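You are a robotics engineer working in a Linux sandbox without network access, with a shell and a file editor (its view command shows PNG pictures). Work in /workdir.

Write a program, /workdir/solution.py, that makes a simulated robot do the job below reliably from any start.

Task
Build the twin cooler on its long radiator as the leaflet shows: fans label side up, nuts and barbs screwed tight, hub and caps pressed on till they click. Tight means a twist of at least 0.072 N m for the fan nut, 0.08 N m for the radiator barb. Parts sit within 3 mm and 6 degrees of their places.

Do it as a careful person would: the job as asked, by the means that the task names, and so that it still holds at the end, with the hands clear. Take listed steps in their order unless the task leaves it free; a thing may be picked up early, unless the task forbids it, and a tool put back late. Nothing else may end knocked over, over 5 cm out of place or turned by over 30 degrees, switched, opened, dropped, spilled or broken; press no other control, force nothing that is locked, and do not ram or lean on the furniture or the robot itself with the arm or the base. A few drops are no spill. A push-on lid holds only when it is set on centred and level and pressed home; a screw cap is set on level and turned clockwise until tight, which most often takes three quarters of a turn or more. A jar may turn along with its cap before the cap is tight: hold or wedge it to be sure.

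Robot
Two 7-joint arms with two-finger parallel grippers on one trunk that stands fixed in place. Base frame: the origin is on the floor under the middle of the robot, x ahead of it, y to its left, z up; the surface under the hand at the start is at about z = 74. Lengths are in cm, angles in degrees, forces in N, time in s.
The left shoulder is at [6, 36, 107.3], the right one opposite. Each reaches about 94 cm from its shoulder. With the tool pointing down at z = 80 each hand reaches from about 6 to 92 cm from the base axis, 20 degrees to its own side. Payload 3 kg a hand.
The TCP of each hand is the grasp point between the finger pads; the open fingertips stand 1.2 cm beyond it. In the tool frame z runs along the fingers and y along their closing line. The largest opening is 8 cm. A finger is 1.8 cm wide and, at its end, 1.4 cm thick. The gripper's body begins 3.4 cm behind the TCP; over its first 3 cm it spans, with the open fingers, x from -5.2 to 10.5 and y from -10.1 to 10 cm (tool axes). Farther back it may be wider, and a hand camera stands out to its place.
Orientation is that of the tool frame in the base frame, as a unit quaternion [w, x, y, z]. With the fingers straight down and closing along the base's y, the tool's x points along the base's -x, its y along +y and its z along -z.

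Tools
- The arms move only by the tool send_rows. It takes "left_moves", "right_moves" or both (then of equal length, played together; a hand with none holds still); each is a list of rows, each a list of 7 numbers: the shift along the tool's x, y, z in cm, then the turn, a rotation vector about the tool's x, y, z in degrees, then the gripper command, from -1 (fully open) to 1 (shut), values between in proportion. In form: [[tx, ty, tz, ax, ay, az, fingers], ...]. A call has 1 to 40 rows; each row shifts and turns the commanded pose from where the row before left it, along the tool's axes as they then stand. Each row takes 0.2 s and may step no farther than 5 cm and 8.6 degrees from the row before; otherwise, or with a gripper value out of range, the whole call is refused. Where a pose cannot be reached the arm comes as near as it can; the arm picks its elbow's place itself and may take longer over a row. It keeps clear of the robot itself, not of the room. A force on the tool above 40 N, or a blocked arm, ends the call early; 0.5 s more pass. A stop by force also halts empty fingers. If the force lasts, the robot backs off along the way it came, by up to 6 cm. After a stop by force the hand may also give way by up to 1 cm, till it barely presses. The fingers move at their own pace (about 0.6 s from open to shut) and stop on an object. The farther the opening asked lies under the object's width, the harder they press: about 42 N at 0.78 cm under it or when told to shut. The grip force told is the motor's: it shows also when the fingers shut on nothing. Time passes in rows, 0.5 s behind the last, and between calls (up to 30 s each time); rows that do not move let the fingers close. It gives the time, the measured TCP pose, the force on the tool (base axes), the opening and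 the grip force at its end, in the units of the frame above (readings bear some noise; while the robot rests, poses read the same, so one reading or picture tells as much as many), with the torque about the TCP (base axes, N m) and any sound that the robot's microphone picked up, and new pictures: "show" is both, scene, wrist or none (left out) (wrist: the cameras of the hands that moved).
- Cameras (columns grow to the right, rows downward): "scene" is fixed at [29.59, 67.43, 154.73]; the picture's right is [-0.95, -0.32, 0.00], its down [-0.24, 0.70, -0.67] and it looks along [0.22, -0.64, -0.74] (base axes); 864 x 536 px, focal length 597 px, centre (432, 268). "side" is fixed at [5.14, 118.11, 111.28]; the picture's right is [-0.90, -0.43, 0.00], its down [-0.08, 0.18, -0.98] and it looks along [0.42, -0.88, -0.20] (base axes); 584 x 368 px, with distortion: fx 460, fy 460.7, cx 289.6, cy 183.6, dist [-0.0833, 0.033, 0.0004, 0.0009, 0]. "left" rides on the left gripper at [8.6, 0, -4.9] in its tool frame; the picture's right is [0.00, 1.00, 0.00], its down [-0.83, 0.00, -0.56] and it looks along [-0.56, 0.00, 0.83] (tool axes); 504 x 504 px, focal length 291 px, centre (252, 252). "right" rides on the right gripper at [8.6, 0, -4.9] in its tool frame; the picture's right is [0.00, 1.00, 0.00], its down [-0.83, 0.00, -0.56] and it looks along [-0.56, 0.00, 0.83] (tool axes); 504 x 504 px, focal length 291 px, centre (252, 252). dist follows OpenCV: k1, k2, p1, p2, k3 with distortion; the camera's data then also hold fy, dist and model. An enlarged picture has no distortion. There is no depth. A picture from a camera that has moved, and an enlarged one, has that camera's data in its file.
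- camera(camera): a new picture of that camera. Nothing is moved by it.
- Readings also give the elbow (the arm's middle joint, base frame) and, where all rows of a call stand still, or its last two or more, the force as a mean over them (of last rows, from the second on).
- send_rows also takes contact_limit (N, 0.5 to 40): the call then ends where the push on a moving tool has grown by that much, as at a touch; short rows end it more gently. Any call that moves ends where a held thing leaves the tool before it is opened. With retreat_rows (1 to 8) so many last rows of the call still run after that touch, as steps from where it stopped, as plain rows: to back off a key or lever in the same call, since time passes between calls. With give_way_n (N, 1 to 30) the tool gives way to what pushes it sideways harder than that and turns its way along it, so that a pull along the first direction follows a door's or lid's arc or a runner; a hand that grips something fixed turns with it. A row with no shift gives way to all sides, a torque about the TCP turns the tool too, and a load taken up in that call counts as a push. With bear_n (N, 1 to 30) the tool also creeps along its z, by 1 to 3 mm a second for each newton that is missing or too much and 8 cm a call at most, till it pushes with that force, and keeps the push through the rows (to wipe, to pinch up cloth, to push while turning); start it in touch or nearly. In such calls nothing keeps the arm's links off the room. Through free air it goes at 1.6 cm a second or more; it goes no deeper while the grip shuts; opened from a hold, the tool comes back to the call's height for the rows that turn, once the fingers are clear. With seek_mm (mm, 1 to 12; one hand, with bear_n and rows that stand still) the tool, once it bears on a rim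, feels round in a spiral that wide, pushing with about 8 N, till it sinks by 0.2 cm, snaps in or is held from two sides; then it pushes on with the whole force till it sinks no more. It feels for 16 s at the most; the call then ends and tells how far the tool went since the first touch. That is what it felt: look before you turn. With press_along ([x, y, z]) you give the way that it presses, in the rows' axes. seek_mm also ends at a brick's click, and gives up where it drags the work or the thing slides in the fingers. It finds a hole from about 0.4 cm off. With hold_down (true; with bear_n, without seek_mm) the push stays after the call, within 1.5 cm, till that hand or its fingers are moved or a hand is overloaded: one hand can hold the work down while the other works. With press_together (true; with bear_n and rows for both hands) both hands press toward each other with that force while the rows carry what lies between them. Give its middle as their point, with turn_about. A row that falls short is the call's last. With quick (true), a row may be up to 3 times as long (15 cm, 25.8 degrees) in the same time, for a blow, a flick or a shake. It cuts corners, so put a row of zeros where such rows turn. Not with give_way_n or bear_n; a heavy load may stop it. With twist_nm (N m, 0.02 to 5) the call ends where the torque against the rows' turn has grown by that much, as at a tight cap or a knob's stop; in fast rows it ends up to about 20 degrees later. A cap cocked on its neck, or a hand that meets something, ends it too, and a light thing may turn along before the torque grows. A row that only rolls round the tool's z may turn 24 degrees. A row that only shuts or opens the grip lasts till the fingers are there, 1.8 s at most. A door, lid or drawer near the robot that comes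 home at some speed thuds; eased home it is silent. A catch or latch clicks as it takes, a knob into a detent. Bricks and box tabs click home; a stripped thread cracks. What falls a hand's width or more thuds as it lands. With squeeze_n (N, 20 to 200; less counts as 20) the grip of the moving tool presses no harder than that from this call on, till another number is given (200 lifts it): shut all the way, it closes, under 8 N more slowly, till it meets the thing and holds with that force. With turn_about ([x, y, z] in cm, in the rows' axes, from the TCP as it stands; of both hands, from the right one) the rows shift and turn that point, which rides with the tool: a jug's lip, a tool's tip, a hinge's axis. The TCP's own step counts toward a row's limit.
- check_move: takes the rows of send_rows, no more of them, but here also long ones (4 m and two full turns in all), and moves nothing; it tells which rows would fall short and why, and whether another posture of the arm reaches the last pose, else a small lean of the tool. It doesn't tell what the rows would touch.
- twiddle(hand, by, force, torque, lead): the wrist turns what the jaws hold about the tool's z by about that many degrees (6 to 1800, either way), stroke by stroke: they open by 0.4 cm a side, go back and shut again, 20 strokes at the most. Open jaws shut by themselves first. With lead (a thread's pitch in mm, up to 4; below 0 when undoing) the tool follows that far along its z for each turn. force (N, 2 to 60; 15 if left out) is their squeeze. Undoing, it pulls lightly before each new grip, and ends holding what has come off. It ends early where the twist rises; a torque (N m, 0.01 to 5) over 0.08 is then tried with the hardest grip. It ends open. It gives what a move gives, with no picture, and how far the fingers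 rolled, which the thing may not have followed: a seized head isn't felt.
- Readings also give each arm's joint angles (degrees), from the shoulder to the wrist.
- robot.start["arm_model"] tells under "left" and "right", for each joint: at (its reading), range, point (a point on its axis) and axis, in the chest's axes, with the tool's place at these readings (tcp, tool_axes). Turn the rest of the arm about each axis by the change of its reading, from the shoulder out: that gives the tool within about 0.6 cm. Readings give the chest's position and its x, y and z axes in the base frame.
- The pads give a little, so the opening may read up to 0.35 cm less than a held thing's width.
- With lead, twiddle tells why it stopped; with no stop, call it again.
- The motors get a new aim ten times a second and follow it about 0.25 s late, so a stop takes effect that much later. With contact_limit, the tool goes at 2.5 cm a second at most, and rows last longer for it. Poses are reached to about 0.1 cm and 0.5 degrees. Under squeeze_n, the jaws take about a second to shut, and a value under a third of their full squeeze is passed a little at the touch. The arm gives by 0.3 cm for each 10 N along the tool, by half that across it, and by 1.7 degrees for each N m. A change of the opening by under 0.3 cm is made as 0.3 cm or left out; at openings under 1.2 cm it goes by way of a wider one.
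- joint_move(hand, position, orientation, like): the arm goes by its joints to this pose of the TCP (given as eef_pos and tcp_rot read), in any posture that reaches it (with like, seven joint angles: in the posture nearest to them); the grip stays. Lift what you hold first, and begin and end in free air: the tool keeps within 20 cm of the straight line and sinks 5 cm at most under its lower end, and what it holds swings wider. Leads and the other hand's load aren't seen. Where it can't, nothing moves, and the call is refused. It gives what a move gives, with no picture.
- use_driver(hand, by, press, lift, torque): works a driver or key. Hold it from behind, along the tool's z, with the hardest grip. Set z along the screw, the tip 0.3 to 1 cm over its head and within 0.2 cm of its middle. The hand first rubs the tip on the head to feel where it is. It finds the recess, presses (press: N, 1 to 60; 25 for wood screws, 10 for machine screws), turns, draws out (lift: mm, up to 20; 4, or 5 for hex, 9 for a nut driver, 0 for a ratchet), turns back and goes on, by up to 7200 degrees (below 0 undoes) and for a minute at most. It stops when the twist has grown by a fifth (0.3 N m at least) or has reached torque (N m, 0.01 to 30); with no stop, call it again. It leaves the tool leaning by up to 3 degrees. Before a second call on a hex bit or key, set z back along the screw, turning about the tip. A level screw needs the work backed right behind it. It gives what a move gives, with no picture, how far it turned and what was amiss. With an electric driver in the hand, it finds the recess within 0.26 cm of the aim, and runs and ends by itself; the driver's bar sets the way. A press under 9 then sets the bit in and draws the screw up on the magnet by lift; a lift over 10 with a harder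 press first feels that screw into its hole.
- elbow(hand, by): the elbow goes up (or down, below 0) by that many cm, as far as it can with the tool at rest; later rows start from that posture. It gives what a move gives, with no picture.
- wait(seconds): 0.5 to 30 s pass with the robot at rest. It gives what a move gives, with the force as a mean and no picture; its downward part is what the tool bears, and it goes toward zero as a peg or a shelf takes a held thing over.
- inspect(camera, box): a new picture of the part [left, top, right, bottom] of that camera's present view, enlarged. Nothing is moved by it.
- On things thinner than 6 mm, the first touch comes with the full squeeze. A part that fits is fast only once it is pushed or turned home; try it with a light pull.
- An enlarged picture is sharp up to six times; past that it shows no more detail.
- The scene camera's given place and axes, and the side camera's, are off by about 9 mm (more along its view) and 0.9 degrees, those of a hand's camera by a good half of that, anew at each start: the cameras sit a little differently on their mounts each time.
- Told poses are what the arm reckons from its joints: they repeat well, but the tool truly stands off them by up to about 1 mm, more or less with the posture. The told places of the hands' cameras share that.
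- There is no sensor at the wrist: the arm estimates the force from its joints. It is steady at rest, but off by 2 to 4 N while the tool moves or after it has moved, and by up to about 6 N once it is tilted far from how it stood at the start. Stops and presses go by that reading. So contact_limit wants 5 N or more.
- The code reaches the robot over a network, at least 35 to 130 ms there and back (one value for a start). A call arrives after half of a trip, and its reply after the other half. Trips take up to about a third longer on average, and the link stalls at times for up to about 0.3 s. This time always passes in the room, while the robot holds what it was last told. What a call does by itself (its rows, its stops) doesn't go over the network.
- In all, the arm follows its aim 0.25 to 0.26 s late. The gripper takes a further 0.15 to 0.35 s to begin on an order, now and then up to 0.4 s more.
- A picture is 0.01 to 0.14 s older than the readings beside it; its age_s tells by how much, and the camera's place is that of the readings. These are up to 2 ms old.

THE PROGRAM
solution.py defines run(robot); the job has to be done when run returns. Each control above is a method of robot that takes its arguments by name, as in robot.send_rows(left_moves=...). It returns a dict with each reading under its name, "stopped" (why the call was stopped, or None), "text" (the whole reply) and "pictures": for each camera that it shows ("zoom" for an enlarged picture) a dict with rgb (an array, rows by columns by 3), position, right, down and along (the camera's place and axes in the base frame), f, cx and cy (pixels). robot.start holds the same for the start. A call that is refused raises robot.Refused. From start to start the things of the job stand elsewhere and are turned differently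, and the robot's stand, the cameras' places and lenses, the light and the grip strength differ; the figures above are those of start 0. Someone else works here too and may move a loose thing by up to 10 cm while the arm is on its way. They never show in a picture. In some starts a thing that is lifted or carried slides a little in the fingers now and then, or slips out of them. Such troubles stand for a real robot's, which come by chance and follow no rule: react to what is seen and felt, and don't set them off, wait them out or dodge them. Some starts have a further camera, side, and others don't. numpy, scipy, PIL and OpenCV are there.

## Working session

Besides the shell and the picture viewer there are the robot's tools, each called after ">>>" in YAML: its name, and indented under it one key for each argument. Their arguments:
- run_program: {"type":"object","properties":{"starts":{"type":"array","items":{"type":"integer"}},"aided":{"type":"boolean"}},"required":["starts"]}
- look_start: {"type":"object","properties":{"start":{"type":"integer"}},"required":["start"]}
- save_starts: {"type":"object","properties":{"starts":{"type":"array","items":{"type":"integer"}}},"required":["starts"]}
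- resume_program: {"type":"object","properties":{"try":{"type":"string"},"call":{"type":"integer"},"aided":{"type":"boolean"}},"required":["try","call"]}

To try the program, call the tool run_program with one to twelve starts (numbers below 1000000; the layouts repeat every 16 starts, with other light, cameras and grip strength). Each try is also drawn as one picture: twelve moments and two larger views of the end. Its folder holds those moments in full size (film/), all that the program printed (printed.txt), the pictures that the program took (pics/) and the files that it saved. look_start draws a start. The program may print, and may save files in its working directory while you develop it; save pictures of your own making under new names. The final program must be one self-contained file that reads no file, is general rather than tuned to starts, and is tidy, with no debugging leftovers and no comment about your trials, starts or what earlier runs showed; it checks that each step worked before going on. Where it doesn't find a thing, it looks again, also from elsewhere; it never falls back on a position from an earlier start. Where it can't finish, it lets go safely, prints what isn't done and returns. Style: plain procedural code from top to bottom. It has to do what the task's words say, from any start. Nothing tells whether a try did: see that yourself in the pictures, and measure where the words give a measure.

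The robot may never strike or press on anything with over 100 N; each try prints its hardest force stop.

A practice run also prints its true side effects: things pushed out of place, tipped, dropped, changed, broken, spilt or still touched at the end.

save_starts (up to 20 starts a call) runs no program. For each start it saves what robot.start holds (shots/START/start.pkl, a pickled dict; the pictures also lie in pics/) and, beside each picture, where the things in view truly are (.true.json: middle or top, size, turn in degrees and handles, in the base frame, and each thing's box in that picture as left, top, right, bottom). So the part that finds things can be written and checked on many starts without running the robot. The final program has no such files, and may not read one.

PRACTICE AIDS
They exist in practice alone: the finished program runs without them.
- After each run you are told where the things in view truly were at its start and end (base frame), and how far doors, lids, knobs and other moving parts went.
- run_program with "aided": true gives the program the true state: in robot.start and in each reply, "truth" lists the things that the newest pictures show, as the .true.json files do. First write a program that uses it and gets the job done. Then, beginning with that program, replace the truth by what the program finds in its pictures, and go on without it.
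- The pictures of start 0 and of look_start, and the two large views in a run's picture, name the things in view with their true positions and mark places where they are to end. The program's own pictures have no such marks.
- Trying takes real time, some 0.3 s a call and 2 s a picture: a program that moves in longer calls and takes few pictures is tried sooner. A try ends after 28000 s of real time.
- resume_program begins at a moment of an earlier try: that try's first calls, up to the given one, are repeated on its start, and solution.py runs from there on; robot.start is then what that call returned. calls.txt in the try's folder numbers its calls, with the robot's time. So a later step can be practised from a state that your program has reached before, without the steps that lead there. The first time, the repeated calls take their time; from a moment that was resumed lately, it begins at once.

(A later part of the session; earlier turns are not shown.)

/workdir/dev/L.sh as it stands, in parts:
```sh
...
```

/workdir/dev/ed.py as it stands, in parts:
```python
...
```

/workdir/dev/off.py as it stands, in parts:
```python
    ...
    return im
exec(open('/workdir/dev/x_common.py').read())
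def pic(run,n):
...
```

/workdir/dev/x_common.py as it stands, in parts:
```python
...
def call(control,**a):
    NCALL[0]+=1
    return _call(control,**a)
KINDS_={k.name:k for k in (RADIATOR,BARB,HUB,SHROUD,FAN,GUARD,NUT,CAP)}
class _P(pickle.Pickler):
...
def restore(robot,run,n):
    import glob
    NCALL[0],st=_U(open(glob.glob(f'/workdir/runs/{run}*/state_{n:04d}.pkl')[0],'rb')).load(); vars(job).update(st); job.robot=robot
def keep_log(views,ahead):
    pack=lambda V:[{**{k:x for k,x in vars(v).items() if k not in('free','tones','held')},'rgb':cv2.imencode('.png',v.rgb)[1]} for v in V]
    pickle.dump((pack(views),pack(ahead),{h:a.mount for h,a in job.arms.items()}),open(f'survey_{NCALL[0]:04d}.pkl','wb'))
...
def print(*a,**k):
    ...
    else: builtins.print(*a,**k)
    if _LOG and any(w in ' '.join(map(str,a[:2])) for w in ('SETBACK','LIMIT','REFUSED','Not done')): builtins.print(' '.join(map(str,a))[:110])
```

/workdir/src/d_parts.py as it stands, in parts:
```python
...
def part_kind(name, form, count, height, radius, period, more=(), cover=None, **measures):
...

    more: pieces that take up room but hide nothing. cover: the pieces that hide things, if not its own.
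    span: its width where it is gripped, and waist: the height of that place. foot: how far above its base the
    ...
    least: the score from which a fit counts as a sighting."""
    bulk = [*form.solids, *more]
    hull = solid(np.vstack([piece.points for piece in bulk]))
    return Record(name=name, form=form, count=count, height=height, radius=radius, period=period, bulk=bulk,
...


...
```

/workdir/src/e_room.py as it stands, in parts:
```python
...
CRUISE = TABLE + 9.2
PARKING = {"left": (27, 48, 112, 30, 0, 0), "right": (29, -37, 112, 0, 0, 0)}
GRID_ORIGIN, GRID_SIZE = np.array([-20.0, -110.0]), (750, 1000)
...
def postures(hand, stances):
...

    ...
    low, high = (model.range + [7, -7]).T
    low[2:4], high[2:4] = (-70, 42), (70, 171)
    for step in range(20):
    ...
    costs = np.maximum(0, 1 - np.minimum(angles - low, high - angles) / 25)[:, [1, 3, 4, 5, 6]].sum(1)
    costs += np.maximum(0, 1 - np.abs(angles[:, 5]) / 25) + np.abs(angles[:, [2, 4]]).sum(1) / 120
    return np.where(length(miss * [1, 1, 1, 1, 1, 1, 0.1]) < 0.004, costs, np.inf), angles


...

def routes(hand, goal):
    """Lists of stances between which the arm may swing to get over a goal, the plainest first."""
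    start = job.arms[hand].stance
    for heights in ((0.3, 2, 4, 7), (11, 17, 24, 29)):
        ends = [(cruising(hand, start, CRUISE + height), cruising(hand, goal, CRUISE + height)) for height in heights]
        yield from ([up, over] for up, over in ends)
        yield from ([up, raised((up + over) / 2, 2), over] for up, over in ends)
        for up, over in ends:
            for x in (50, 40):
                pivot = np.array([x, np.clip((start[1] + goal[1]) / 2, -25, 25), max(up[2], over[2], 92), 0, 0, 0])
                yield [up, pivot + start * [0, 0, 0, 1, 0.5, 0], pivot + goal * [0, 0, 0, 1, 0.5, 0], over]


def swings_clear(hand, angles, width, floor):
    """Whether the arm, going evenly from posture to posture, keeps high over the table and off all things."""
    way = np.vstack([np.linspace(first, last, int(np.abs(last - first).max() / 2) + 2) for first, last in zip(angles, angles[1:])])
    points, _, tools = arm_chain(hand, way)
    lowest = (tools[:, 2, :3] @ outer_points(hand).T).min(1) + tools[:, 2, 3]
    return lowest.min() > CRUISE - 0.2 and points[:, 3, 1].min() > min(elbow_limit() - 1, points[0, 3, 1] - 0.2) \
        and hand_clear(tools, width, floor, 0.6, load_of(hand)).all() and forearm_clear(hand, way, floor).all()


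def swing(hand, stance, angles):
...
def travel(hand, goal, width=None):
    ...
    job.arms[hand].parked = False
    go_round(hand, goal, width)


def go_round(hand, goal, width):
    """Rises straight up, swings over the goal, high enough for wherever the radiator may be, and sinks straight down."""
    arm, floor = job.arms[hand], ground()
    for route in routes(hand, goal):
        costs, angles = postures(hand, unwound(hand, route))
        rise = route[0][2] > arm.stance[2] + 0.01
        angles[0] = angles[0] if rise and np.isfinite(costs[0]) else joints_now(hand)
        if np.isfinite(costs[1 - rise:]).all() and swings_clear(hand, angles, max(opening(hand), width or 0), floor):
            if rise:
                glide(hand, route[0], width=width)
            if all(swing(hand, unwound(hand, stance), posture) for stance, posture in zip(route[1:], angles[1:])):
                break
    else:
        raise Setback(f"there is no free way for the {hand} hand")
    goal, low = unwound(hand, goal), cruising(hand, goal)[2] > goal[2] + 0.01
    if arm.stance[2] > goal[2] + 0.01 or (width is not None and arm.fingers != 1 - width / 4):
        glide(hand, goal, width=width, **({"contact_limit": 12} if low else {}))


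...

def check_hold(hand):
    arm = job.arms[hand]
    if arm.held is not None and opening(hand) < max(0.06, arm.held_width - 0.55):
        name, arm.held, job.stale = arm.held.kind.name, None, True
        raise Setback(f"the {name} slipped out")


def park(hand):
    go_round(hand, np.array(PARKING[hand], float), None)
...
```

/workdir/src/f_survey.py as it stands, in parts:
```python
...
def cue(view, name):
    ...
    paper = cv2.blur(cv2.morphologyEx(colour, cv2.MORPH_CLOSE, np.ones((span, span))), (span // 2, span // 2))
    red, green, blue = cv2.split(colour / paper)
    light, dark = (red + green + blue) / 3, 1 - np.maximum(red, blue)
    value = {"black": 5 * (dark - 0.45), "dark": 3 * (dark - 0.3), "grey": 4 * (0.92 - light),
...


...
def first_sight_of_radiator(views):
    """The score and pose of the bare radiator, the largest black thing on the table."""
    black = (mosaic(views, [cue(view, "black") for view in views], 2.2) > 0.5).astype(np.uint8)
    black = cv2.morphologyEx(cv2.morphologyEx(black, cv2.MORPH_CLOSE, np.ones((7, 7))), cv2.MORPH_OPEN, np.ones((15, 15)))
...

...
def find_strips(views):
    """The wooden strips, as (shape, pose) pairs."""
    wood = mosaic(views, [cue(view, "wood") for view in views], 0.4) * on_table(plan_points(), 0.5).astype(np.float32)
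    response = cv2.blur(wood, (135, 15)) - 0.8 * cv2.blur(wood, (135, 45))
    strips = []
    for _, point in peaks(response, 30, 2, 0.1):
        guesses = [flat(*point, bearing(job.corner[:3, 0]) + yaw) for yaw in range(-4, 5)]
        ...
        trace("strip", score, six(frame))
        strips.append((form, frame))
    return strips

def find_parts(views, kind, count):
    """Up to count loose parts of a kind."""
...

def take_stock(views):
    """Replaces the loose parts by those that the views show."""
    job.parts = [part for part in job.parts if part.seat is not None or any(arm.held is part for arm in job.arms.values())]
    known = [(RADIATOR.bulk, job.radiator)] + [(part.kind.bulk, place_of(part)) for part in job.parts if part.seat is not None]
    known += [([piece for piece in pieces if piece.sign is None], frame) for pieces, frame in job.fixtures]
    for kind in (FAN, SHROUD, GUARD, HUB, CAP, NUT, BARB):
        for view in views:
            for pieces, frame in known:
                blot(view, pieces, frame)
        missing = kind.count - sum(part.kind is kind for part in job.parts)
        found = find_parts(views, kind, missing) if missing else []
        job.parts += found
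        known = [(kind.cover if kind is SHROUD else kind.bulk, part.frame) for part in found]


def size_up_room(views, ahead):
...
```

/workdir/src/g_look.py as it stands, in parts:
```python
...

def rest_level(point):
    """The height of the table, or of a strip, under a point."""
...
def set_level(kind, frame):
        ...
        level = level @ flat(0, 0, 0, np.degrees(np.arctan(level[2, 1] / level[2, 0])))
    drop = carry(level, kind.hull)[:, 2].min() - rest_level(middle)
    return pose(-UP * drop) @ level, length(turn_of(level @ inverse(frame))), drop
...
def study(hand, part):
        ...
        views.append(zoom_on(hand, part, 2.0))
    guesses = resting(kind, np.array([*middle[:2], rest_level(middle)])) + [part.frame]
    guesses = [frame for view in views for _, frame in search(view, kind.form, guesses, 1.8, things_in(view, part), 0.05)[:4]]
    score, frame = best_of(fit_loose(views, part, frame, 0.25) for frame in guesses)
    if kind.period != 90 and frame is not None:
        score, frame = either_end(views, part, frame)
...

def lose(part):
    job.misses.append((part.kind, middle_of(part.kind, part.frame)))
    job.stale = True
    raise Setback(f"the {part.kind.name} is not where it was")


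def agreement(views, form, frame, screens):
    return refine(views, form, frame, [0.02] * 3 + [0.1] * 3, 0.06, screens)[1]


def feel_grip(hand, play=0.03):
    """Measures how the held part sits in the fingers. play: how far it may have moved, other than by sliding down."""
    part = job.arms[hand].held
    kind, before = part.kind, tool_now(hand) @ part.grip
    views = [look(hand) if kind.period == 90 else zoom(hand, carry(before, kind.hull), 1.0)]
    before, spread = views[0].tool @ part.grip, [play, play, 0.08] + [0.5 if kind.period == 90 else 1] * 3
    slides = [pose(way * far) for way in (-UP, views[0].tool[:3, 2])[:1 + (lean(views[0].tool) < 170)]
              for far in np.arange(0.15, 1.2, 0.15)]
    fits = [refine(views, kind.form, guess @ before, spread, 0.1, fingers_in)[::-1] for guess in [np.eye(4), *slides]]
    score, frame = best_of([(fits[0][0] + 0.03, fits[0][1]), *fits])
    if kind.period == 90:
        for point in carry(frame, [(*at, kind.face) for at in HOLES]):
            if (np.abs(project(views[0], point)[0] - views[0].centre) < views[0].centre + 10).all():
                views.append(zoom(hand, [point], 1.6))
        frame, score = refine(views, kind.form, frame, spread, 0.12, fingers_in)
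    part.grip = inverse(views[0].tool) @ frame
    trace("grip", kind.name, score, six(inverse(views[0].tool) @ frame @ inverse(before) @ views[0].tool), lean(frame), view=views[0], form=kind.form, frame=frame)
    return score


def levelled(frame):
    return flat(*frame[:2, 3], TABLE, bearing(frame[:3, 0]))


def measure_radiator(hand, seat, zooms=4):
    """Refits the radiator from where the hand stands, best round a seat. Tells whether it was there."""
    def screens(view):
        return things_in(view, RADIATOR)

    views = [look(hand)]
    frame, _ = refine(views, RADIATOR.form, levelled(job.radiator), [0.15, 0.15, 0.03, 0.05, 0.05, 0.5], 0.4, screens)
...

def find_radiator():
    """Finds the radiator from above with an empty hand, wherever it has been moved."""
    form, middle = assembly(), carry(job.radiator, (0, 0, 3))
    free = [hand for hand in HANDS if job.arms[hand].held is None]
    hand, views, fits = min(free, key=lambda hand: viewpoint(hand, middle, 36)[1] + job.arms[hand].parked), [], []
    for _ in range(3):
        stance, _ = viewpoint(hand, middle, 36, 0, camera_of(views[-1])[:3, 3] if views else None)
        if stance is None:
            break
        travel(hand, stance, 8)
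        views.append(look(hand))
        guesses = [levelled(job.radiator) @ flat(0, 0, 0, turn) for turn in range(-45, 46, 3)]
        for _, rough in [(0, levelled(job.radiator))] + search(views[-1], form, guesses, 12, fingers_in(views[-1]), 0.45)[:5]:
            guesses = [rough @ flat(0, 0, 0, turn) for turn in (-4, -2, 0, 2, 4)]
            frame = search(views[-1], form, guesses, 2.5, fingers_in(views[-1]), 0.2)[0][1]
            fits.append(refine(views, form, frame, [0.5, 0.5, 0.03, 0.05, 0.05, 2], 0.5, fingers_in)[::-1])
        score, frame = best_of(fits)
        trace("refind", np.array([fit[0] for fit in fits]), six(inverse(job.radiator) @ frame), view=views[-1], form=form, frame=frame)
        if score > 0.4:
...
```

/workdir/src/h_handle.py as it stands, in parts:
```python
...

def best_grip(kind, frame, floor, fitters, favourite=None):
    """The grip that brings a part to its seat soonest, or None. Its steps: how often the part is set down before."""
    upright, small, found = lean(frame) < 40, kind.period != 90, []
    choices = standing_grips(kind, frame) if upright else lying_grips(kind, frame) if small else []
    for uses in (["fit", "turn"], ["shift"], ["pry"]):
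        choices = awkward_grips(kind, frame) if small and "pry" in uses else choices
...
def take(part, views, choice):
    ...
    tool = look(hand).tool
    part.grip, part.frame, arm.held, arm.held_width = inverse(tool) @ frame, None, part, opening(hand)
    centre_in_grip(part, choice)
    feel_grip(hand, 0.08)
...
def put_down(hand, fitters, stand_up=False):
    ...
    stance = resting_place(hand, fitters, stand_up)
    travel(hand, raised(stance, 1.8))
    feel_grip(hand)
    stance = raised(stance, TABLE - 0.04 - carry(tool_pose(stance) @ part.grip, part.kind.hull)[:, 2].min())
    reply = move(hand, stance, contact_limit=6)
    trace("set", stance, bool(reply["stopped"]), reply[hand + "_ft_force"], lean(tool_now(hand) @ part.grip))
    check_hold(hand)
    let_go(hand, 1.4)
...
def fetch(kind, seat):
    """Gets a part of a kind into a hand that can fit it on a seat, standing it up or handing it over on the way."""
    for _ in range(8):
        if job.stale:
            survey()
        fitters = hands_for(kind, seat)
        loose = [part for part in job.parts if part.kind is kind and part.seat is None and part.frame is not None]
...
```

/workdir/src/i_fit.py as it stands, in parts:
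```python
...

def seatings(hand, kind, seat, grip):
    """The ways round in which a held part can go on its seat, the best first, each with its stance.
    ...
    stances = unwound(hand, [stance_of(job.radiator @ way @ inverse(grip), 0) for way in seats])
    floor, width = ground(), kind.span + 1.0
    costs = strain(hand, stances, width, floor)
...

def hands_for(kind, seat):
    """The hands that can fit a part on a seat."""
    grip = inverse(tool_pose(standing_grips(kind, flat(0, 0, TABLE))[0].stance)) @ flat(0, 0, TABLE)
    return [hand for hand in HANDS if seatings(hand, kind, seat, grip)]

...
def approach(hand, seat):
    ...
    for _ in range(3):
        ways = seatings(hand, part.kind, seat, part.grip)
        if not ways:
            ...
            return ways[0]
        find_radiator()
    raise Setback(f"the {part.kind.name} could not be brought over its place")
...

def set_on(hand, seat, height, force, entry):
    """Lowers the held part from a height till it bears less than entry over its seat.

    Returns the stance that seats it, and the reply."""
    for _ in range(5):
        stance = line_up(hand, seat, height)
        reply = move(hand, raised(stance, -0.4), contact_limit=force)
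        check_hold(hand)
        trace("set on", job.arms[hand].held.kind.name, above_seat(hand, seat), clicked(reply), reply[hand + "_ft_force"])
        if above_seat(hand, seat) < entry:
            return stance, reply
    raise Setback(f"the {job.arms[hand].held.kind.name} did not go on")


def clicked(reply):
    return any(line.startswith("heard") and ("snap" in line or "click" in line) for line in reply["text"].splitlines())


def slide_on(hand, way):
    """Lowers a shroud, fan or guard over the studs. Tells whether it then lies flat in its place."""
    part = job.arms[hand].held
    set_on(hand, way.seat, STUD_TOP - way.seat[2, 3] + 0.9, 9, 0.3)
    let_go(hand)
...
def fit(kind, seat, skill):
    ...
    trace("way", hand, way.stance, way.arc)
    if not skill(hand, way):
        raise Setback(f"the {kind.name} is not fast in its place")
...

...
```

```bash
cd /workdir; cat > /tmp/p.py <<'EOF'
exec(open('/workdir/dev/ed.py').read())
sub('e','low[2:4], high[2:4] = (-70, 42), (70, 171)','low[[2, 3, 5]], high[2:4] = (-70, 36, 12), (70, 171)')
sub('e','np.maximum(0, 1 - np.abs(angles[:, 5]) / 25) + ','')
sub('e','PARKING = {','FOLDED = np.array([25, -10, 0, 138, 0, 52, 0])\nPARKING = {')
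redef('e','routes','''
def routes(hand, goal):
    """Ways to get over a goal, the plainest first: a stance straight above the hand, one over the goal, and postures.

    The roundabout ones draw the arm in, turn the wrist there, and reach out again."""
    start, ends = job.arms[hand].stance, []
    for height in (0.3, 2, 4, 7, 11, 17, 24, 29):
        up, over = cruising(hand, start, CRUISE + height), unwound(hand, cruising(hand, goal, CRUISE + height))
        costs, (first, middle, last) = postures(hand, unwound(hand, [up, raised((up + over) / 2, 2), over]))
        if up[2] < start[2] + 0.01 or not np.isfinite(costs[0]):
            up, first = (ends[-1][0], ends[-1][2]) if ends else (start, joints_now(hand))
        if np.isfinite(costs[2]):
            ends.append((up, over, first, last))
            if height < 10:
                yield up, over, [first, last]
                yield from [(up, over, [first, middle, last])] if np.isfinite(costs[1]) else []
    for share in (0, 0.3, 0.6, 1):
        for up, over, first, last in ends:
            for turn in (0, -20, 20) if share else (0,):
                pulls = [share * (FOLDED + [turn, 0, 0, 0, 0, 0, end[6]] - end) for end in (first, last)]
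                yield up, over, [first, first + pulls[0], last + pulls[1], last] if share else [first, last]
''')
redef('e','swing','''
def swing(hand, angles, stance=None):
    """Moves the arm by its joints to a posture, which may be that of a stance. Tells whether the robot took the call."""
    arm = job.arms[hand]
    if stance is None:
        stance = stance_of(arm_chain(hand, angles[None])[2][0], wound_yaw(hand, angles))
    x, y, z, w = Rotation.from_matrix(tool_pose(stance)[:3, :3]).as_quat().tolist()
    try:
        reply = call("joint_move", hand=hand, position=stance[:3].tolist(), orientation=[w, x, y, z], like=angles.tolist())
    except job.robot.Refused as refusal:
        trace("REFUSED", hand, stance, angles, str(refusal)[:200])
        return False
    arm.stance, arm.command = stance, tool_pose(stance)
    if np.abs(joints_now(hand) - angles).max() > 15:
        trace("posture off", joints_now(hand) - angles, angles)
    arrive(hand, reply)
    settle(hand, reply)
    return True
''')
redef('e','go_round','''
def go_round(hand, goal, width):
    """Rises straight up, swings over the goal, high enough for wherever the radiator may be, and sinks straight down."""
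    arm, floor, goal = job.arms[hand], ground(), unwound(hand, goal)
    for up, over, angles in routes(hand, goal):
        if swings_clear(hand, angles, max(opening(hand), width or 0), floor):
            if up[2] > arm.stance[2] + 0.01:
                glide(hand, up, width=width)
            if all(swing(hand, posture) for posture in angles[1:-1]) and swing(hand, angles[-1], over):
                break
            raise Setback(f"the {hand} arm would not swing")
    else:
        raise Setback(f"there is no free way for the {hand} hand")
    low = cruising(hand, goal)[2] > goal[2] + 0.01
    if arm.stance[2] > goal[2] + 0.01 or (width is not None and arm.fingers != 1 - width / 4):
        glide(hand, goal, width=width, **({"contact_limit": 12} if low else {}))
''')
redef('b','resync','''
def wound_yaw(hand, angles):
    """Roughly the tool's yaw at some joint angles, whole turns included."""
    return (-1 if hand == "left" else 1) * (angles[0] + angles[2] - angles[6])


def resync(hand, frame=None):
    """Takes the measured pose as the commanded one."""
    arm = job.arms[hand]
    arm.command = tool_now(hand) if frame is None else frame
    arm.stance = stance_of(arm.command, wound_yaw(hand, joints_now(hand)))
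''')
EOF
python3 /tmp/p.py; grep -h REFUSED runs/0{17,18,19,22}*/log.txt | cut -c1-250 | head -5; cat > /tmp/a.py <<'EOF'
exec(open('/workdir/dev/rm.py').read())
state('022_start19',286); p=[p for p in job.parts if p.kind is BARB]; print([six(q.frame) for q in p]); part=p[0]
fl=ground(part); print(six(job.corner),six(job.radiator),[six(f) for _,f in job.fixtures])
for c in lying_grips(BARB,part.frame):
    if c.use=='turn' and c.cost<0.3: st=unwound('right',c.stance); print(st,why('right',st,c.width,fl))
t=time.time(); c=best_grip(BARB,part.frame,fl,['left','right']); print(c,time.time()-t)
arm=job.arms['right']; part.grip=inverse(tool_pose(c.stance))@part.frame; arm.held=part; arm.stance=c.stance; fr=part.frame; part.frame=None; job.reading['right_width']=1.85
_bg=best_grip
def best_grip(k,f,*a):
    r=_bg(k,f,*a); print('  cand',middle_of(k,f)[:2],round(bearing(f[:3,2])),r and (r.hand,r.use,round(r.cost,1))); return r
t=time.time(); print(resting_place('right',['left','right'],False),time.time()-t)
sheet([planmap(ground(),[fr[:3,3]],k=1)],n=1)
EOF
python3 /tmp/a.py
```

```text
[array([ 67.595, -44.688,  75.   , -64.575,  72.172,  64.576]), array([ 61.759, -44.626,  75.   ,  68.085,  65.252, -51.959])]
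[ 28.356 -52.831  74.      0.      0.      0.   ] [ 54.656  -2.231  73.853   0.048  -0.05  -96.787] [array([ 28.356, -52.831,  74.   ,   0.   ,   0.   ,   0.   ]), array([ 71.783, -18.084,  74.122,  -0.078,  -0.14 ,  11.257]), array([ 50.542, -39.98 ,  73.845,   0.068,  -0.093,   0.025]), array([50.709, 32.944, 73.973, -0.054, -0.035,  0.086])]
[ 67.785 -42.98   75.465  83.641  47.      0.   ] B-2.9 F0.08 A0.5
[ 67.776 -43.061  75.519 -96.359 -31.      0.   ] B-0.4 F0.09 Ainf
namespace(stance=array([ 67.705, -43.694,  75.32 , -96.359,   0.   ,   0.   ]), span=2.0, width=3.0, cost=np.float64(8.616454854154009), use='shift', hand='right', steps=np.int64(2)) 0.1413280963897705
  cand [ 70. -46.] 80 ('right', 'shift', np.float64(8.5))
  cand [ 70. -40.] 160 ('right', 'shift', np.float64(8.4))
  cand [ 68. -30.] 160 ('right', 'shift', np.float64(8.5))
  cand [ 70. -40.] 80 ('right', 'shift', np.float64(8.4))
  cand [ 70. -44.] -120 ('right', 'shift', np.float64(8.5))
  cand [ 56. -46.] 80 ('right', 'turn', np.float64(5.4))
[  55.925  -46.418   75.32  -100.      -0.       0.221] 0.863166332244873grep: runs/017*/log.txt: No such file or directory
grep: runs/018*/log.txt: No such file or directory
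```

View /workdir/pics/a.png

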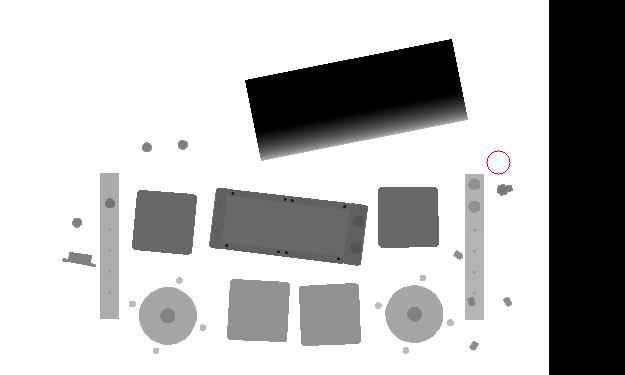

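```bash
cd /workdir; cat >> dev/rm.py <<'EOF'
def survey_of(f):
    s=int(f.split('start')[-1].split('/')[0]); r=Fake(); r.start=pickle.load(open(f'/workdir/shots/{s%16}/start.pkl','rb')); wake(r)
    V,A,M=pickle.load(open(f,'rb')); un=lambda V:[Record(**{**v,'rgb':cv2.imdecode(v['rgb'],1),'held':None}) for v in V]; V,A=un(V),un(A)
    for h in M: job.arms[h].mount=M[h]
    for v in V+A: blot(v,finger_pieces(v.opening),v.tool)
    return V,A
def save_room(s): pickle.dump((job.radiator,job.corner,[f for _,f in job.fixtures],[(p.kind.name,p.frame) for p in job.parts]),open(f'/workdir/dev/room{s}.pkl','wb')); open(f'/workdir/dev/room{s}.new','w')
EOF
ls runs/*/survey_005*.pkl | tr '\n' ' '; cat > /tmp/a.py <<'EOF'
exec(open('/workdir/dev/rm.py').read())
trace=lambda *a,**k:None
V,A=survey_of('runs/022_start18/survey_0054.pkl' if os.path.exists('runs/022_start18/survey_0054.pkl') else sorted(glob.glob('runs/022_start18/survey_*'))[0])
size_up_room(V,A)
P=np.array([50.1,32.8,75.2]); ims=[]
for v in best_views(V,P[None]+corners((-1,1),(-1,1),(0,)),3):
    u,w=project(v,P)[0].astype(int); box=lambda im:cv2.resize(cv2.getRectSubPix(im,(140,140),(float(u),float(w))),(280,280))
    ims+=[box(v.rgb),np.dstack([box((255*cue(v,'yellow')).astype(np.uint8))]*3)]
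    c=v.rgb[w-2:w+3,u-2:u+3].reshape(-1,3).mean(0); print(c)
print(ground().near[cells(P+corners((-3,-2,-1,0,1,2,3),(0,),(0,)))]); sheet(ims,n=6)
EOF
python3 /tmp/a.py
```

```text
runs/019_start14/survey_0057.pkl runs/019_start15/survey_0054.pkl runs/019_start5/survey_0056.pkl runs/019_start8/survey_0054.pkl runs/022_start17/survey_0056.pkl runs/022_start18/survey_0054.pkl runs/022_start19/survey_0056.pkl runs/022_start20/survey_0056.pkl runs/022_start22/survey_0056.pkl runs/022_start23/survey_0056.pkl [202.96 175.64  73.96]
[214.52 186.16  67.36]
[nan nan nan]
[74.453 74.456 75.007 74.461 74.463 74.465 74.468]/tmp/a.py:9: RuntimeWarning: Mean of empty slice.
  c=v.rgb[w-2:w+3,u-2:u+3].reshape(-1,3).mean(0); print(c)
numpy/_core/_methods.py:136: RuntimeWarning: invalid value encountered in divide
  ret = um.true_divide(
```

View /workdir/pics/a.png

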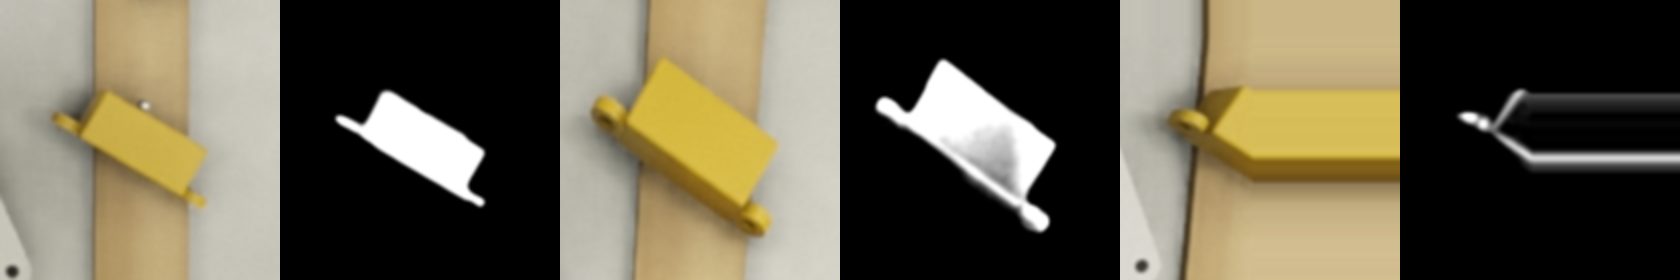

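```bash
cd /workdir; dev/L.sh 022_start22 350 455 "grip|radiator|set on" | awk 'NR<9||NR>19'; for s in 17; do dev/L.sh 022_start$s 405 422 "grip|radiator|set on"; done; python3 dev/m.py 022_start22 363 367 446 450 ; ls runs/022_start22/v036* runs/022_start22/v044[5-9]* runs/022_start22/v045[0-2]*
```

```text
[352] grip hub 0.87 [0.00 -0.00 -0.04 0.17 0.03 0.06 ] 0.17
[356] grip hub 0.88 [0.02 -0. -0.01 -0.17 -0.03 0.03] 0.33
[361] radiator 5 0.48 [0.02 0.07 -0.10 -0.00 -0.00 0.44] 73.90
[363] grip hub 0.87 [0.00 0. -0.00 0.12 0.23 0.02] 0.44
[367] radiator 4 0.47 [-0.00 -0.01 0.01 -0.04 -0.05 -0.05] 73.92
[369] set on hub 0.68 False [0.3, 1.2, -1.4]
[371] grip hub 0.86 [-0.00 0.00 -0.00 -0.01 0.34 -0.00] 0.38
[375] radiator 4 0.48 [0.01 0.02 0.02 -0.11 0.03 -0.00] 73.94
[427] grip hub 0.88 [0.01 -0.00 -0.02 0.14 0.27 0.32] 0.33
[431] grip hub 0.88 [0.01 0.00 -0.01 -0.06 -0.09 0.01] 0.23
[436] radiator 5 0.49 [0.01 0.02 0.01 -0.05 -0.07 0.08] 73.92
[438] grip hub 0.87 [0.00 -0.00 -0.00 0.1 0.29 0.02] 0.29
[442] radiator 4 0.47 [-0.03 -0.00 0.00 0.12 0.06 -0.10] 73.92
[444] set on hub 0.66 False [-0.8, 0.5, -0.7]
[446] grip hub 0.87 [-0.00 0.00 -0.00 0.05 0.32 -0.01] 0.57
[450] radiator 4 0.46 [0.04 -0.01 -0.00 0.03 -0.00 -0.04] 73.91
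[452] set on hub 0.20 False [0.6, 0.5, -0.6]
[454] grip hub 0.87 [-0.00 0.00 -0.00 0.06 0.12 -0.06] 0.39
[406] grip hub 0.87 [0.01 0.00 -0.00 0.09 0.06 -0.08 ] 0.46
[411] radiator 5 0.51 [-0.05 0.13 0.07 0.24 0.15 -0.22] 73.89
[413] grip hub 0.86 [0.01 -0.00 -0.01 -0.17 0.19 -0.02 ] 0.38
[418] radiator 5 0.53 [-0.00 -0.00 -0.01 0.04 -0.03 -0.04] 73.87
[420] set on hub 0.19 False [0.7, -0.3, 1.9]
[422] grip hub 0.87 [-0.00 -0.00 -0.00 -0.20 0.44 0.03] 0.49
4
runs/022_start22/v0361_5radiator.jpg
runs/022_start22/v0363_6grip.jpg
runs/022_start22/v0367_7radiator.jpg
runs/022_start22/v0446_5grip.jpg
runs/022_start22/v0450_6radiator.jpg
```

View /workdir/pics/a.png

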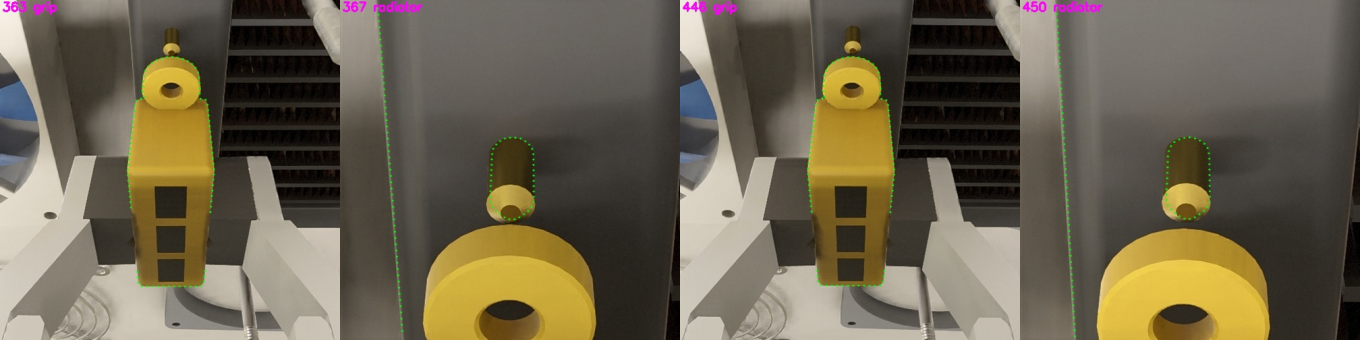

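```bash
cd /workdir; cat > /tmp/p.py <<'EOF'
exec(open('/workdir/dev/ed.py').read())
# ---- parts
sub('d','''    more: pieces that take up room but hide nothing. cover: the pieces that hide things, if not its own.''','''    more: pieces that take up room but hide nothing. cover: the pieces that it is made of, if not its shape's.''')
sub('d','bulk = [*form.solids, *more]','bulk = [*(cover or form.solids), *more]')
sub('d','hull = solid(np.vstack([piece.points for piece in bulk]))','hull = solid(np.vstack([piece.points for piece in [*form.solids, *more]]))')
# ---- room
redef('e','ground','''
def ground(*but):
    """The heights of all that is known to stand on the table, as they are and with two margins round them."""
    heights = np.full(GRID_SIZE, TABLE, np.float32)
    things = [(part.kind.bulk, place_of(part)) for part in job.parts if not any(part is other for other in but)]
    for pieces, frame in [(RADIATOR.bulk, job.radiator)] + things + job.fixtures:
        for piece in pieces if frame is not None else ():
            pile(heights, piece, frame)
    return Record(bare=heights, near=widened(heights, 0.2), wide=widened(heights, 0.8))


def grounded(points):
    """The points, moved up or down onto the table or the broad thing that lies there."""
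    things = [(RADIATOR.bulk[:5], job.radiator)] + [(pieces[:1], frame) for pieces, frame in job.fixtures[2:]]
    things += [(part.kind.bulk, place_of(part)) for part in job.parts if part.kind.period == 90]
    feet, far = np.reshape(points, (-1, 3)) * [1, 1, 0] + TABLE * UP, 5000
    hits = [first_hits(piece, carry(inverse(frame), feet.mean(0) + far * UP), carry(inverse(frame), feet))
            for pieces, frame in things if frame is not None for piece in pieces]
    return (feet + np.outer(1 - np.minimum(np.min(hits, 0), 1), far * UP)).reshape(np.shape(points))
''')
redef('e','check_hold','''
def check_hold(hand):
    arm = job.arms[hand]
    if arm.held is not None and opening(hand) < max(0.06, arm.held_width - 0.55):
        part, arm.held = arm.held, None
        part.last_seen = middle_of(part.kind, tool_now(hand) @ part.grip)
        raise Setback(f"the {part.kind.name} slipped out")
''')
# ---- look
redef('g','rest_level','')
sub('g','drop = carry(level, kind.hull)[:, 2].min() - rest_level(middle)','drop = carry(level, kind.hull)[:, 2].min() - (TABLE if kind.period == 90 else grounded(middle)[2])')
sub('g','''    guesses = resting(kind, np.array([*middle[:2], rest_level(middle)])) + [part.frame]
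''','''    guesses = resting(kind, np.array([*middle[:2], TABLE]) if kind.period == 90 else grounded(middle)) + [part.frame]
''')
sub('g','''    score, frame = best_of(fit_loose(views, part, frame, 0.25) for frame in guesses)
''','''    score, frame = best_of(fit_loose(views, part, frame, 0.25) for frame in guesses + [part.frame])
''')
sub('g','if kind.period != 90 and frame is not None:','if kind.period != 90:')
redef('g','lose','''
def lose(part):
    part.last_seen, part.frame = middle_of(part.kind, part.frame), None
    job.misses.append((part.kind, part.last_seen))
    raise Setback(f"the {part.kind.name} is not where it was")


def views_over(point, distance):
    """Takes an empty hand to one viewpoint over a point after the other, and yields the hand at each."""
    free = [hand for hand in HANDS if job.arms[hand].held is None]
    hand, eye = min(free, key=lambda hand: viewpoint(hand, point, distance)[1] + job.arms[hand].parked), None
    for slant in (0, 25, 10):
        stance, _ = viewpoint(hand, point, distance, slant, eye)
        if stance is not None:
            travel(hand, stance, 8)
            eye = (tool_now(hand) @ job.arms[hand].mount)[:3, 3]
            yield hand


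def fallen_plates(views, part, point):
    """Scores and poses of a shroud, fan or guard that lies near a point, perhaps aslant or on top of something."""
    kind, found = part.kind, []
    rings = shape([], [mark for mark in kind.form.marks if np.ptp(length(mark.points[:, :2])) < 0.01])
    slants = [np.eye(4)] + [pose(turn=tilt * heading(way)) for tilt in (15, 32) for way in range(0, 360, 45)]
    slants = [pose(UP * (height - carry(slant, kind.hull)[:, 2].min())) @ slant for slant in slants for height in (0, 2.7, 5.4)]
    for spot in [*point[:2], TABLE] + corners((-7, 0, 7), (-7, 0, 7), (0,)):
        for _, frame in search(views[0], rings, [pose(spot) @ slant for slant in slants], 4, fingers_in(views[0]), 0.25)[:2]:
            for some, reach in ((views[:1], 0.5), (views, 1.0)):
                frame, _ = refine(some, rings, frame, [1, 1, 1.5, 12, 12, 1], reach, fingers_in)
            if all(length((frame - other)[:3, 3]) > 0.5 for _, other in found):
                turned = [frame @ flat(0, 0, 0, yaw) for yaw in range(0, 90, 2)]
                found.append(fit_loose(views, part, search(views[0], kind.form, turned, 0.3, fingers_in(views[0]), 0.12)[0][1], 0.4))
    return found


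def fallen_pieces(views, part, point):
    """Scores and poses of a small part that lies near a point, perhaps on top of something."""
    span = np.arange(-12, 12, CELL)
    points = grounded(point + corners(span, span, (0,)).reshape(len(span), -1, 3))
    found = []
    for strength, spot in likely_spots(views, part.kind, points, on_table(points, 0.3), 10):
        rough = [frame for view in views
                 for _, frame in search(view, part.kind.form, resting(part.kind, spot), 1.2, fingers_in(view), 0.07)[:2]]
        score, frame = best_of(fit_loose(views, part, frame, 0.25) for frame in rough)
        found += [(score * min(1, 0.5 + strength), frame)] if rough else []
    return found


def search_near(part, point):
    """Looks round a point for a part that was dropped or moved. Tells whether it was found."""
    kind, point, views = part.kind, grounded(point), []
    others = [middle_of(kind, place_of(other)) for other in job.parts if other.kind is kind and place_of(other) is not None]
    for hand in views_over(point, 34 if kind.period == 90 else 28):
        views.append(look(hand) if kind.period == 90 else zoom(hand, [point], 12))
        blot(views[-1], finger_pieces(views[-1].opening), views[-1].tool)
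    found = (fallen_plates if kind.period == 90 else fallen_pieces)(views, part, point) if views else []
    found = [(score * doubt(kind, middle_of(kind, frame)), frame) for score, frame in found
             if all(length(middle_of(kind, frame) - other) > 0.8 for other in others)]
    score, frame = best_of(found)
    note_search(part, point, views, found)
    if score > 0.6 * kind.least:
        part.frame, part.sure, part.astray = frame, False, True
    return part.frame is not None
''')
redef('g','find_radiator','''
def find_radiator():
    """Finds the radiator from above with an empty hand, wherever it has been moved."""
    form, views, fits = assembly(), [], []
    for hand in views_over(carry(job.radiator, (0, 0, 3)), 36):
        views.append(look(hand))
        guesses = [levelled(job.radiator) @ flat(0, 0, 0, turn) for turn in range(-45, 46, 3)]
        for _, rough in [(0, levelled(job.radiator))] + search(views[-1], form, guesses, 12, fingers_in(views[-1]), 0.45)[:5]:
            guesses = [rough @ flat(0, 0, 0, turn) for turn in (-4, -2, 0, 2, 4)]
            for _, frame in search(views[-1], form, guesses, 2.5, fingers_in(views[-1]), 0.2)[:1]:
                fits.append(refine(views, form, frame, [0.5, 0.5, 0.03, 0.05, 0.05, 2], 0.5, fingers_in)[::-1])
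        score, frame = best_of(fits)
        trace("refind", np.array([fit[0] for fit in fits]), six(inverse(job.radiator) @ frame), view=views[-1], form=form, frame=frame)
        if score > 0.4:
            job.radiator = frame
            return
    raise Setback("the radiator was not found")
''')
# ---- survey
sub('f','''    red, green, blue = cv2.split(colour / paper)
''','''    red, green, blue = cv2.split(colour / np.maximum(paper, 0.6 * np.percentile(colour[::4, ::4], 80, axis=(0, 1))).astype(np.float32))
''')
redef('f','mosaic','''
def mosaic(views, name, points):
    """How much of some look the views show, on average, at a grid of points."""
    total, weight = 0, 1e-3
    for view in views:
        pixels = project(view, points)[0] + 1
        total += sample(np.pad(cue(view, name) * view.free, 1), pixels)
        weight += sample(np.pad(view.free, 1), pixels)
    return total / weight
''')
redef('f','peaks','''
def peaks(response, points, apart, count, least):
    """The highest spots of a map over a grid of points, as (value, point) pairs."""
    found = []
    response = response * on_table(points, 0.3)
    while len(found) < count and response.max() > least:
        found.append((float(response.max()), points[np.unravel_index(response.argmax(), response.shape)]))
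        response[length((points - found[-1][1])[..., :2]) < apart] = 0
    return found
''')
sub('f','mosaic(views, [cue(view, "black") for view in views], 2.2)','mosaic(views, "black", plan_points() + 2.2 * UP)')
sub('f','mosaic(views, [cue(view, "wood") for view in views], 0.4)','mosaic(views, "wood", plan_points() + 0.4 * UP)')
sub('f','peaks(response, 30, 2, 0.1)','peaks(response, plan_points(), 30, 2, 0.1)')
sub('f','strips.append((form, frame))','strips.append((form, levelled(frame)))')
redef('f','find_parts','''
def likely_spots(views, kind, points, vacant, count):
    """Where on a grid of points the views have the look of a kind of part, as (strength, point) pairs."""
    name, height, bands = SIGNS[kind.name]
    response = ring_filter(mosaic(views, name, points + height * UP) * vacant, bands)
    return peaks(response, points, 1.6 * kind.radius + 0.4, count, 0.12)


def doubt(kind, point):
    """Less than one where a part of a kind was looked for in vain."""
    return 0.5 ** sum(other is kind and length((point - spot)[:2]) < 1.0 for other, spot in job.misses)


def new_part(kind, frame=None):
    """frame: its pose while it is loose and its place known. seat: its pose on the radiator. grip: in the tool frame.

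    sure: whether it was measured from near by. astray: whether it may lie on top of something."""
    return Record(kind=kind, frame=frame, seat=None, grip=None, sure=False, astray=False, last_seen=None)


def find_parts(views, kind, count):
    """Up to count loose parts of a kind that lie on the table or on a strip."""
    points, found = plan_points(), []
    vacant = on_table(points, 0.6) & (ground().bare[cells(points)] < TABLE + 0.5)
    for strength, point in likely_spots(views, kind, points, vacant, count + 3):
        score, frame = fit_from_afar(views, kind.form, resting(kind, point), 0.6 + kind.radius / 5)
        trace("  cand", kind.name, point[:2], strength, score, lean(frame))
        if score > 0.6 * kind.least and score * strength > 0.25 * kind.least:
            found.append((score * strength * doubt(kind, point), frame))
    found.sort(key=lambda fit: -fit[0])
    return [new_part(kind, set_level(kind, frame)[0]) for _, frame in found[:count]]
''')
redef('f','take_stock','''
def take_stock(views):
    """Replaces the parts that lie on the table by those that the views show."""
    job.parts = [part for part in job.parts if part.seat is not None or (part.astray and part.frame is not None)]
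    known = [(RADIATOR.bulk, job.radiator)] + [(part.kind.bulk, place_of(part)) for part in job.parts]
    known += [([piece for piece in pieces if piece.sign is None], frame) for pieces, frame in job.fixtures]
    for kind in (FAN, SHROUD, GUARD, HUB, CAP, NUT, BARB):
        for view in views:
            for pieces, frame in known:
                blot(view, pieces, frame)
        missing = kind.count - sum(part.kind is kind for part in job.parts)
        found = find_parts(views, kind, missing) if missing else []
        job.parts += found
        known = [(kind.bulk, part.frame) for part in found]
''')
# ---- handle
sub('h','''def best_grip(kind, frame, floor, fitters, favourite=None):''','''def best_grip(kind, frame, floor, fitters, favourite=None, tiers=3):''')
sub('h','''    """The grip that brings a part to its seat soonest, or None. Its steps: how often the part is set down before."""''','''    """The grip that brings a part to its seat soonest, or None. Its steps: how often the part is set down before.

    tiers: 1 leaves out the grips that only move it."""''')
sub('h','for uses in (["fit", "turn"], ["shift"], ["pry"]):','for uses in (["fit", "turn"], ["shift"], ["pry"])[:tiers]:')
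sub('h','''    part.grip, part.frame, arm.held, arm.held_width = inverse(tool) @ frame, None, part, opening(hand)
''','''    part.grip, part.frame, part.astray, arm.held, arm.held_width = inverse(tool) @ frame, None, False, part, opening(hand)
''')
redef('h','resting_place','''
def next_cost(kind, frame, floor, fitters):
    """The cost of taking a part again from a pose, even if it rolls or turns a little as it is let go."""
    middle, worst = middle_of(kind, frame), 0
    roll = 1.8 * np.cross(frame[:3, 2], UP) if lean(frame) > 40 else np.array([0.3, 0.3, 0])
    for way, turn in ((0, 0), (1, 12), (-1, -12), (1, -12), (-1, 12))[:5 if lean(frame) > 40 else 3]:
        moved = pose(middle + way * roll, UP * turn * (1 if lean(frame) > 40 else 0.3)) @ pose(-middle) @ frame
        then = best_grip(kind, moved, floor, fitters, tiers=1)
        if then is None:
            return 14 if way else 25
        worst = max(worst, then.cost)
    return worst


def resting_place(hand, fitters, stand_up):
    """The stance that sets the held part down where it can best be taken again."""
    part, floor, found = job.arms[hand].held, ground(), []
    for rank, (tilt, roll) in enumerate(rest_attitudes(hand, stand_up)):
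        stances, costs = rest_stances(hand, tilt, roll, fitters, floor)
        for _ in range(45):
            if not np.isfinite(costs).any():
                break
            stance, cost = stances[costs.argmin()], costs.min()
            costs += 2 * np.exp(-np.square(length((stances - stance) * [0.16, 0.16, 0, 0.02, 0, 0])))
            if np.isfinite(strain(hand, [cruising(hand, stance)], opening(hand), floor)[0]):
                frame = set_level(part.kind, tool_pose(stance) @ part.grip)[0]
                then = next_cost(part.kind, frame, floor, fitters)
                found.append((cost + rank + then + 4 * sum(apart(stance, spot) < 3 for spot in part.rests), stance))
                if found[-1][0] - cost - rank < 2 + 4.5 * (lean(frame) > 40):
                    return min(found, key=lambda place: place[0])[1]
    if not found:
        raise Setback(f"there is no room to set the {part.kind.name} down")
    return min(found, key=lambda place: place[0])[1]
''')
sub('f','astray=False, last_seen=None)','astray=False, last_seen=None, rests=[])')
sub('f','astray: whether it may lie on top of something."""','astray: whether it may lie on top of something.\n    rests: the stances from which it was set down."""')
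sub('h','''    travel(hand, raised(stance, 1.8))
    feel_grip(hand)
''','''    part.rests.append(stance)
    travel(hand, raised(stance, 1.8))
    feel_grip(hand)
''')
redef('h','fetch','''
def loose_parts(kind):
    """The parts of a kind that wait to be fitted. Those that were lost are looked for, near by at first."""
    def waiting():
        return [part for part in job.parts if part.kind is kind and part.seat is None]

    for part in waiting():
        if part.frame is None and not search_near(part, part.last_seen):
            job.parts, job.stale = [other for other in job.parts if other is not part], True
    if job.stale or not waiting():
        survey()
        for end in (-8, 8):
            part = new_part(kind)
            if sum(other.kind is kind for other in job.parts) < kind.count and search_near(part, carry(job.radiator, (end, 0, 0))):
                job.parts.append(part)
    if not waiting():
        raise Setback(f"no loose {kind.name} was found")
    return waiting()


def fetch(kind, seat):
    """Gets a part of a kind into a hand that can fit it on a seat, standing it up or handing it over on the way."""
    for _ in range(8):
        loose = loose_parts(kind)
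        fitters = hands_for(kind, seat, ground(*loose))
        if not fitters:
            job.stale = True
            raise Setback(f"the {kind.name}'s place is out of reach")
        choices = [best_grip(kind, part.frame, ground(part), fitters) for part in loose]
        costs = [(choice.cost if choice else 30 + 40 * part.sure) - 15 * part.astray
                 + length((part.frame - job.radiator @ seat)[:3, 3]) / 25 for part, choice in zip(loose, choices)]
        part, choice = loose[np.argmin(costs)], choices[np.argmin(costs)]
        hand = choice.hand if choice else min(HANDS, key=lambda hand: viewpoint(hand, part.frame[:3, 3], 16)[1])
        views = study(hand, part)
        choice = best_grip(kind, part.frame, ground(part), fitters, hand)
        trace("plan", kind.name, fitters, hand, choice and (choice.hand, choice.use, choice.steps, round(choice.cost, 2)))
        if choice is None and all(other.sure for other in loose) and not any(choices):
            job.stale = True
            raise Setback(f"no {kind.name} can be gripped")
        if choice is not None and choice.hand == hand:
            take(part, views, choice)
            if choice.steps == 0:
                return hand
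            put_down(hand, fitters, choice.use == "turn")
    raise Setback(f"the {kind.name} could not be got ready")
''')
# ---- fit
sub('i','def seatings(hand, kind, seat, grip):','def seatings(hand, kind, seat, grip, floor):')
sub('i','floor, width = ground(), kind.span + 1.0','width = kind.span + 1.0')
sub('i','def hands_for(kind, seat):','def hands_for(kind, seat, floor):')
sub('i','if seatings(hand, kind, seat, grip)]','if seatings(hand, kind, seat, grip, floor)]')
sub('i','seatings(hand, part.kind, seat, part.grip)','seatings(hand, part.kind, seat, part.grip, ground())')
redef('i','set_on','''
def set_on(hand, seat, height, force, entry):
    """Lowers the held part from a height till it bears less than entry over its seat, feeling round if it misses.

    Returns the stance that seats it, and the last reply."""
    arm = job.arms[hand]
    for _ in range(4):
        stance = line_up(hand, seat, height)
        reply = move(hand, raised(stance, -0.4), contact_limit=force)
        check_hold(hand)
        trace("set on", arm.held.kind.name, above_seat(hand, seat), clicked(reply), reply[hand + "_ft_force"])
        if entry <= above_seat(hand, seat) < height - 0.7 and arm.held.kind is not SHROUD:
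            reply = move(hand, arm.stance, bear_n=10, seek_mm=2.5)
            resync(hand)
            check_hold(hand)
            trace("sought", above_seat(hand, seat), arm.stance - stance, extra(reply)[2:])
            job.radiator = pose([*(arm.stance - stance)[:2], 0]) @ job.radiator
            stance = seat_stance(hand, seat)
        if above_seat(hand, seat) < entry:
            return stance, reply
    raise Setback(f"the {arm.held.kind.name} did not go on")
''')
sub('i','''    if not skill(hand, way):
''','''    if not skill(hand, way):
        part.astray = True
''')
sub('i','''            for _ in range(8):
                checkpoint("fit")
''','''            for _ in range(8):
                if filled(kind, seat): break
                checkpoint("fit")
''')
s=open('dev/x_common.py').read()
s=s.replace('''    return _call(control,**a)
''','''    r=_call(control,**a)
    if 'right_elbow' in r and getattr(job,'corner',None) is not None:
        e=r['right_elbow'][1]-job.corner[1,3]
        if e<13.0: trace('ELBOW',control,e,joints_now('right'),tool_now('right')[:3,3])
    t=[l for l in r.get('text','').split('\\n') if 'leant' in l or 'crack' in l or 'passed its limit' in l]
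    if t: trace('HARD',control,t[0][:120],'L',joints_now('left'),'R',joints_now('right'))
    return r
''')
s=s.replace("('SETBACK','LIMIT','REFUSED','Not done')","('LIMIT','REFUSED','Not done','leant')")
s=s.replace("vars(job).update(st); job.robot=robot","vars(job).update(st); job.robot=robot\n    for p in job.parts:\n        for k,v in vars(new_part(p.kind)).items(): vars(p).setdefault(k,v)")
s+='''
def note_search(part,point,views,found):
    found=sorted(found,key=lambda f:-f[0])
    trace('near',part.kind.name,point,[(round(s,2),middle_of(part.kind,f).round(1).tolist(),round(lean(f))) for s,f in found[:3]],view=views[0] if views else None,form=part.kind.form,frame=found[0][1] if found else None)
    if _LOG:
        V=[{**{k:x for k,x in vars(v).items() if k not in('free','tones','held')},'rgb':cv2.imencode('.png',v.rgb)[1]} for v in views]
        with open(f'near_{NCALL[0]:04d}.pkl','wb') as f: _P(f).dump((part,point,V,{k:v for k,v in vars(job).items() if k!='robot'}))
'''
open('dev/x_common.py','w').write(s)
EOF
python3 /tmp/p.py; cat > /tmp/a.py <<'EOF'
exec(open('/workdir/dev/rm.py').read())
trace=lambda *a,**k:None
for f in sys.argv[1:]:
    t=time.time(); V,A=survey_of(f); size_up_room(V,A); take_stock(V); s=int(f.split('start')[-1].split('/')[0])%16
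    print(s,round(time.time()-t),end=''); compare(s); save_room(s)
EOF
(python3 /tmp/a.py runs/019*/survey_005*.pkl runs/022_start17/survey_005* > /tmp/o1 2>&1 &  python3 /tmp/a.py runs/022_start{18,19,20,22,23}/survey_005* > /tmp/o2 2>&1; wait); cat /tmp/o1 /tmp/o2 | tail -30
```

```text
14 16  rad err [ 0.061 -0.05 ] -0.36
  found 17 bad [('barb', [41.8, -56.1, 75.0], np.float64(0.44))]
15 15  rad err [-0.015 -0.017] 0.02
  found 17 bad []
5 17  rad err [-0.054  0.105] 0.41
  found 17 bad [('barb', [69.3, -57.8, 75.0], np.float64(0.62))]
8 17  rad err [ 0.033 -0.076] 0.04
  found 17 bad []
1 16  rad err [ 0.011 -0.001] -0.04
  found 17 bad [('barb', [63.2, -58.0, 75.0], np.float64(0.76))]
2 16  rad err [0.052 0.006] 0.06
  found 17 bad []
3 15  rad err [ 0.185 -0.027] 0.21
  found 17 bad [('barb', [55.7, -47.4, 75.0], np.float64(0.64)), ('barb', [68.3, -43.4, 75.0], np.float64(0.56)), ('nut', [70.6, 18.5, 74.8], np.float64(0.37))]
4 17  rad err [0.033 0.009] 0.65
  found 17 bad [('barb', [88.5, -42.5, 75.0], np.float64(0.38))]
6 17  rad err [0.184 0.   ] 0.09
  found 17 bad [('barb', [68.7, -36.2, 75.0], np.float64(0.39))]
7 16  rad err [-0.05   0.052] -0.45
  found 17 bad [('barb', [48.7, -63.7, 75.0], np.float64(0.98))]
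```

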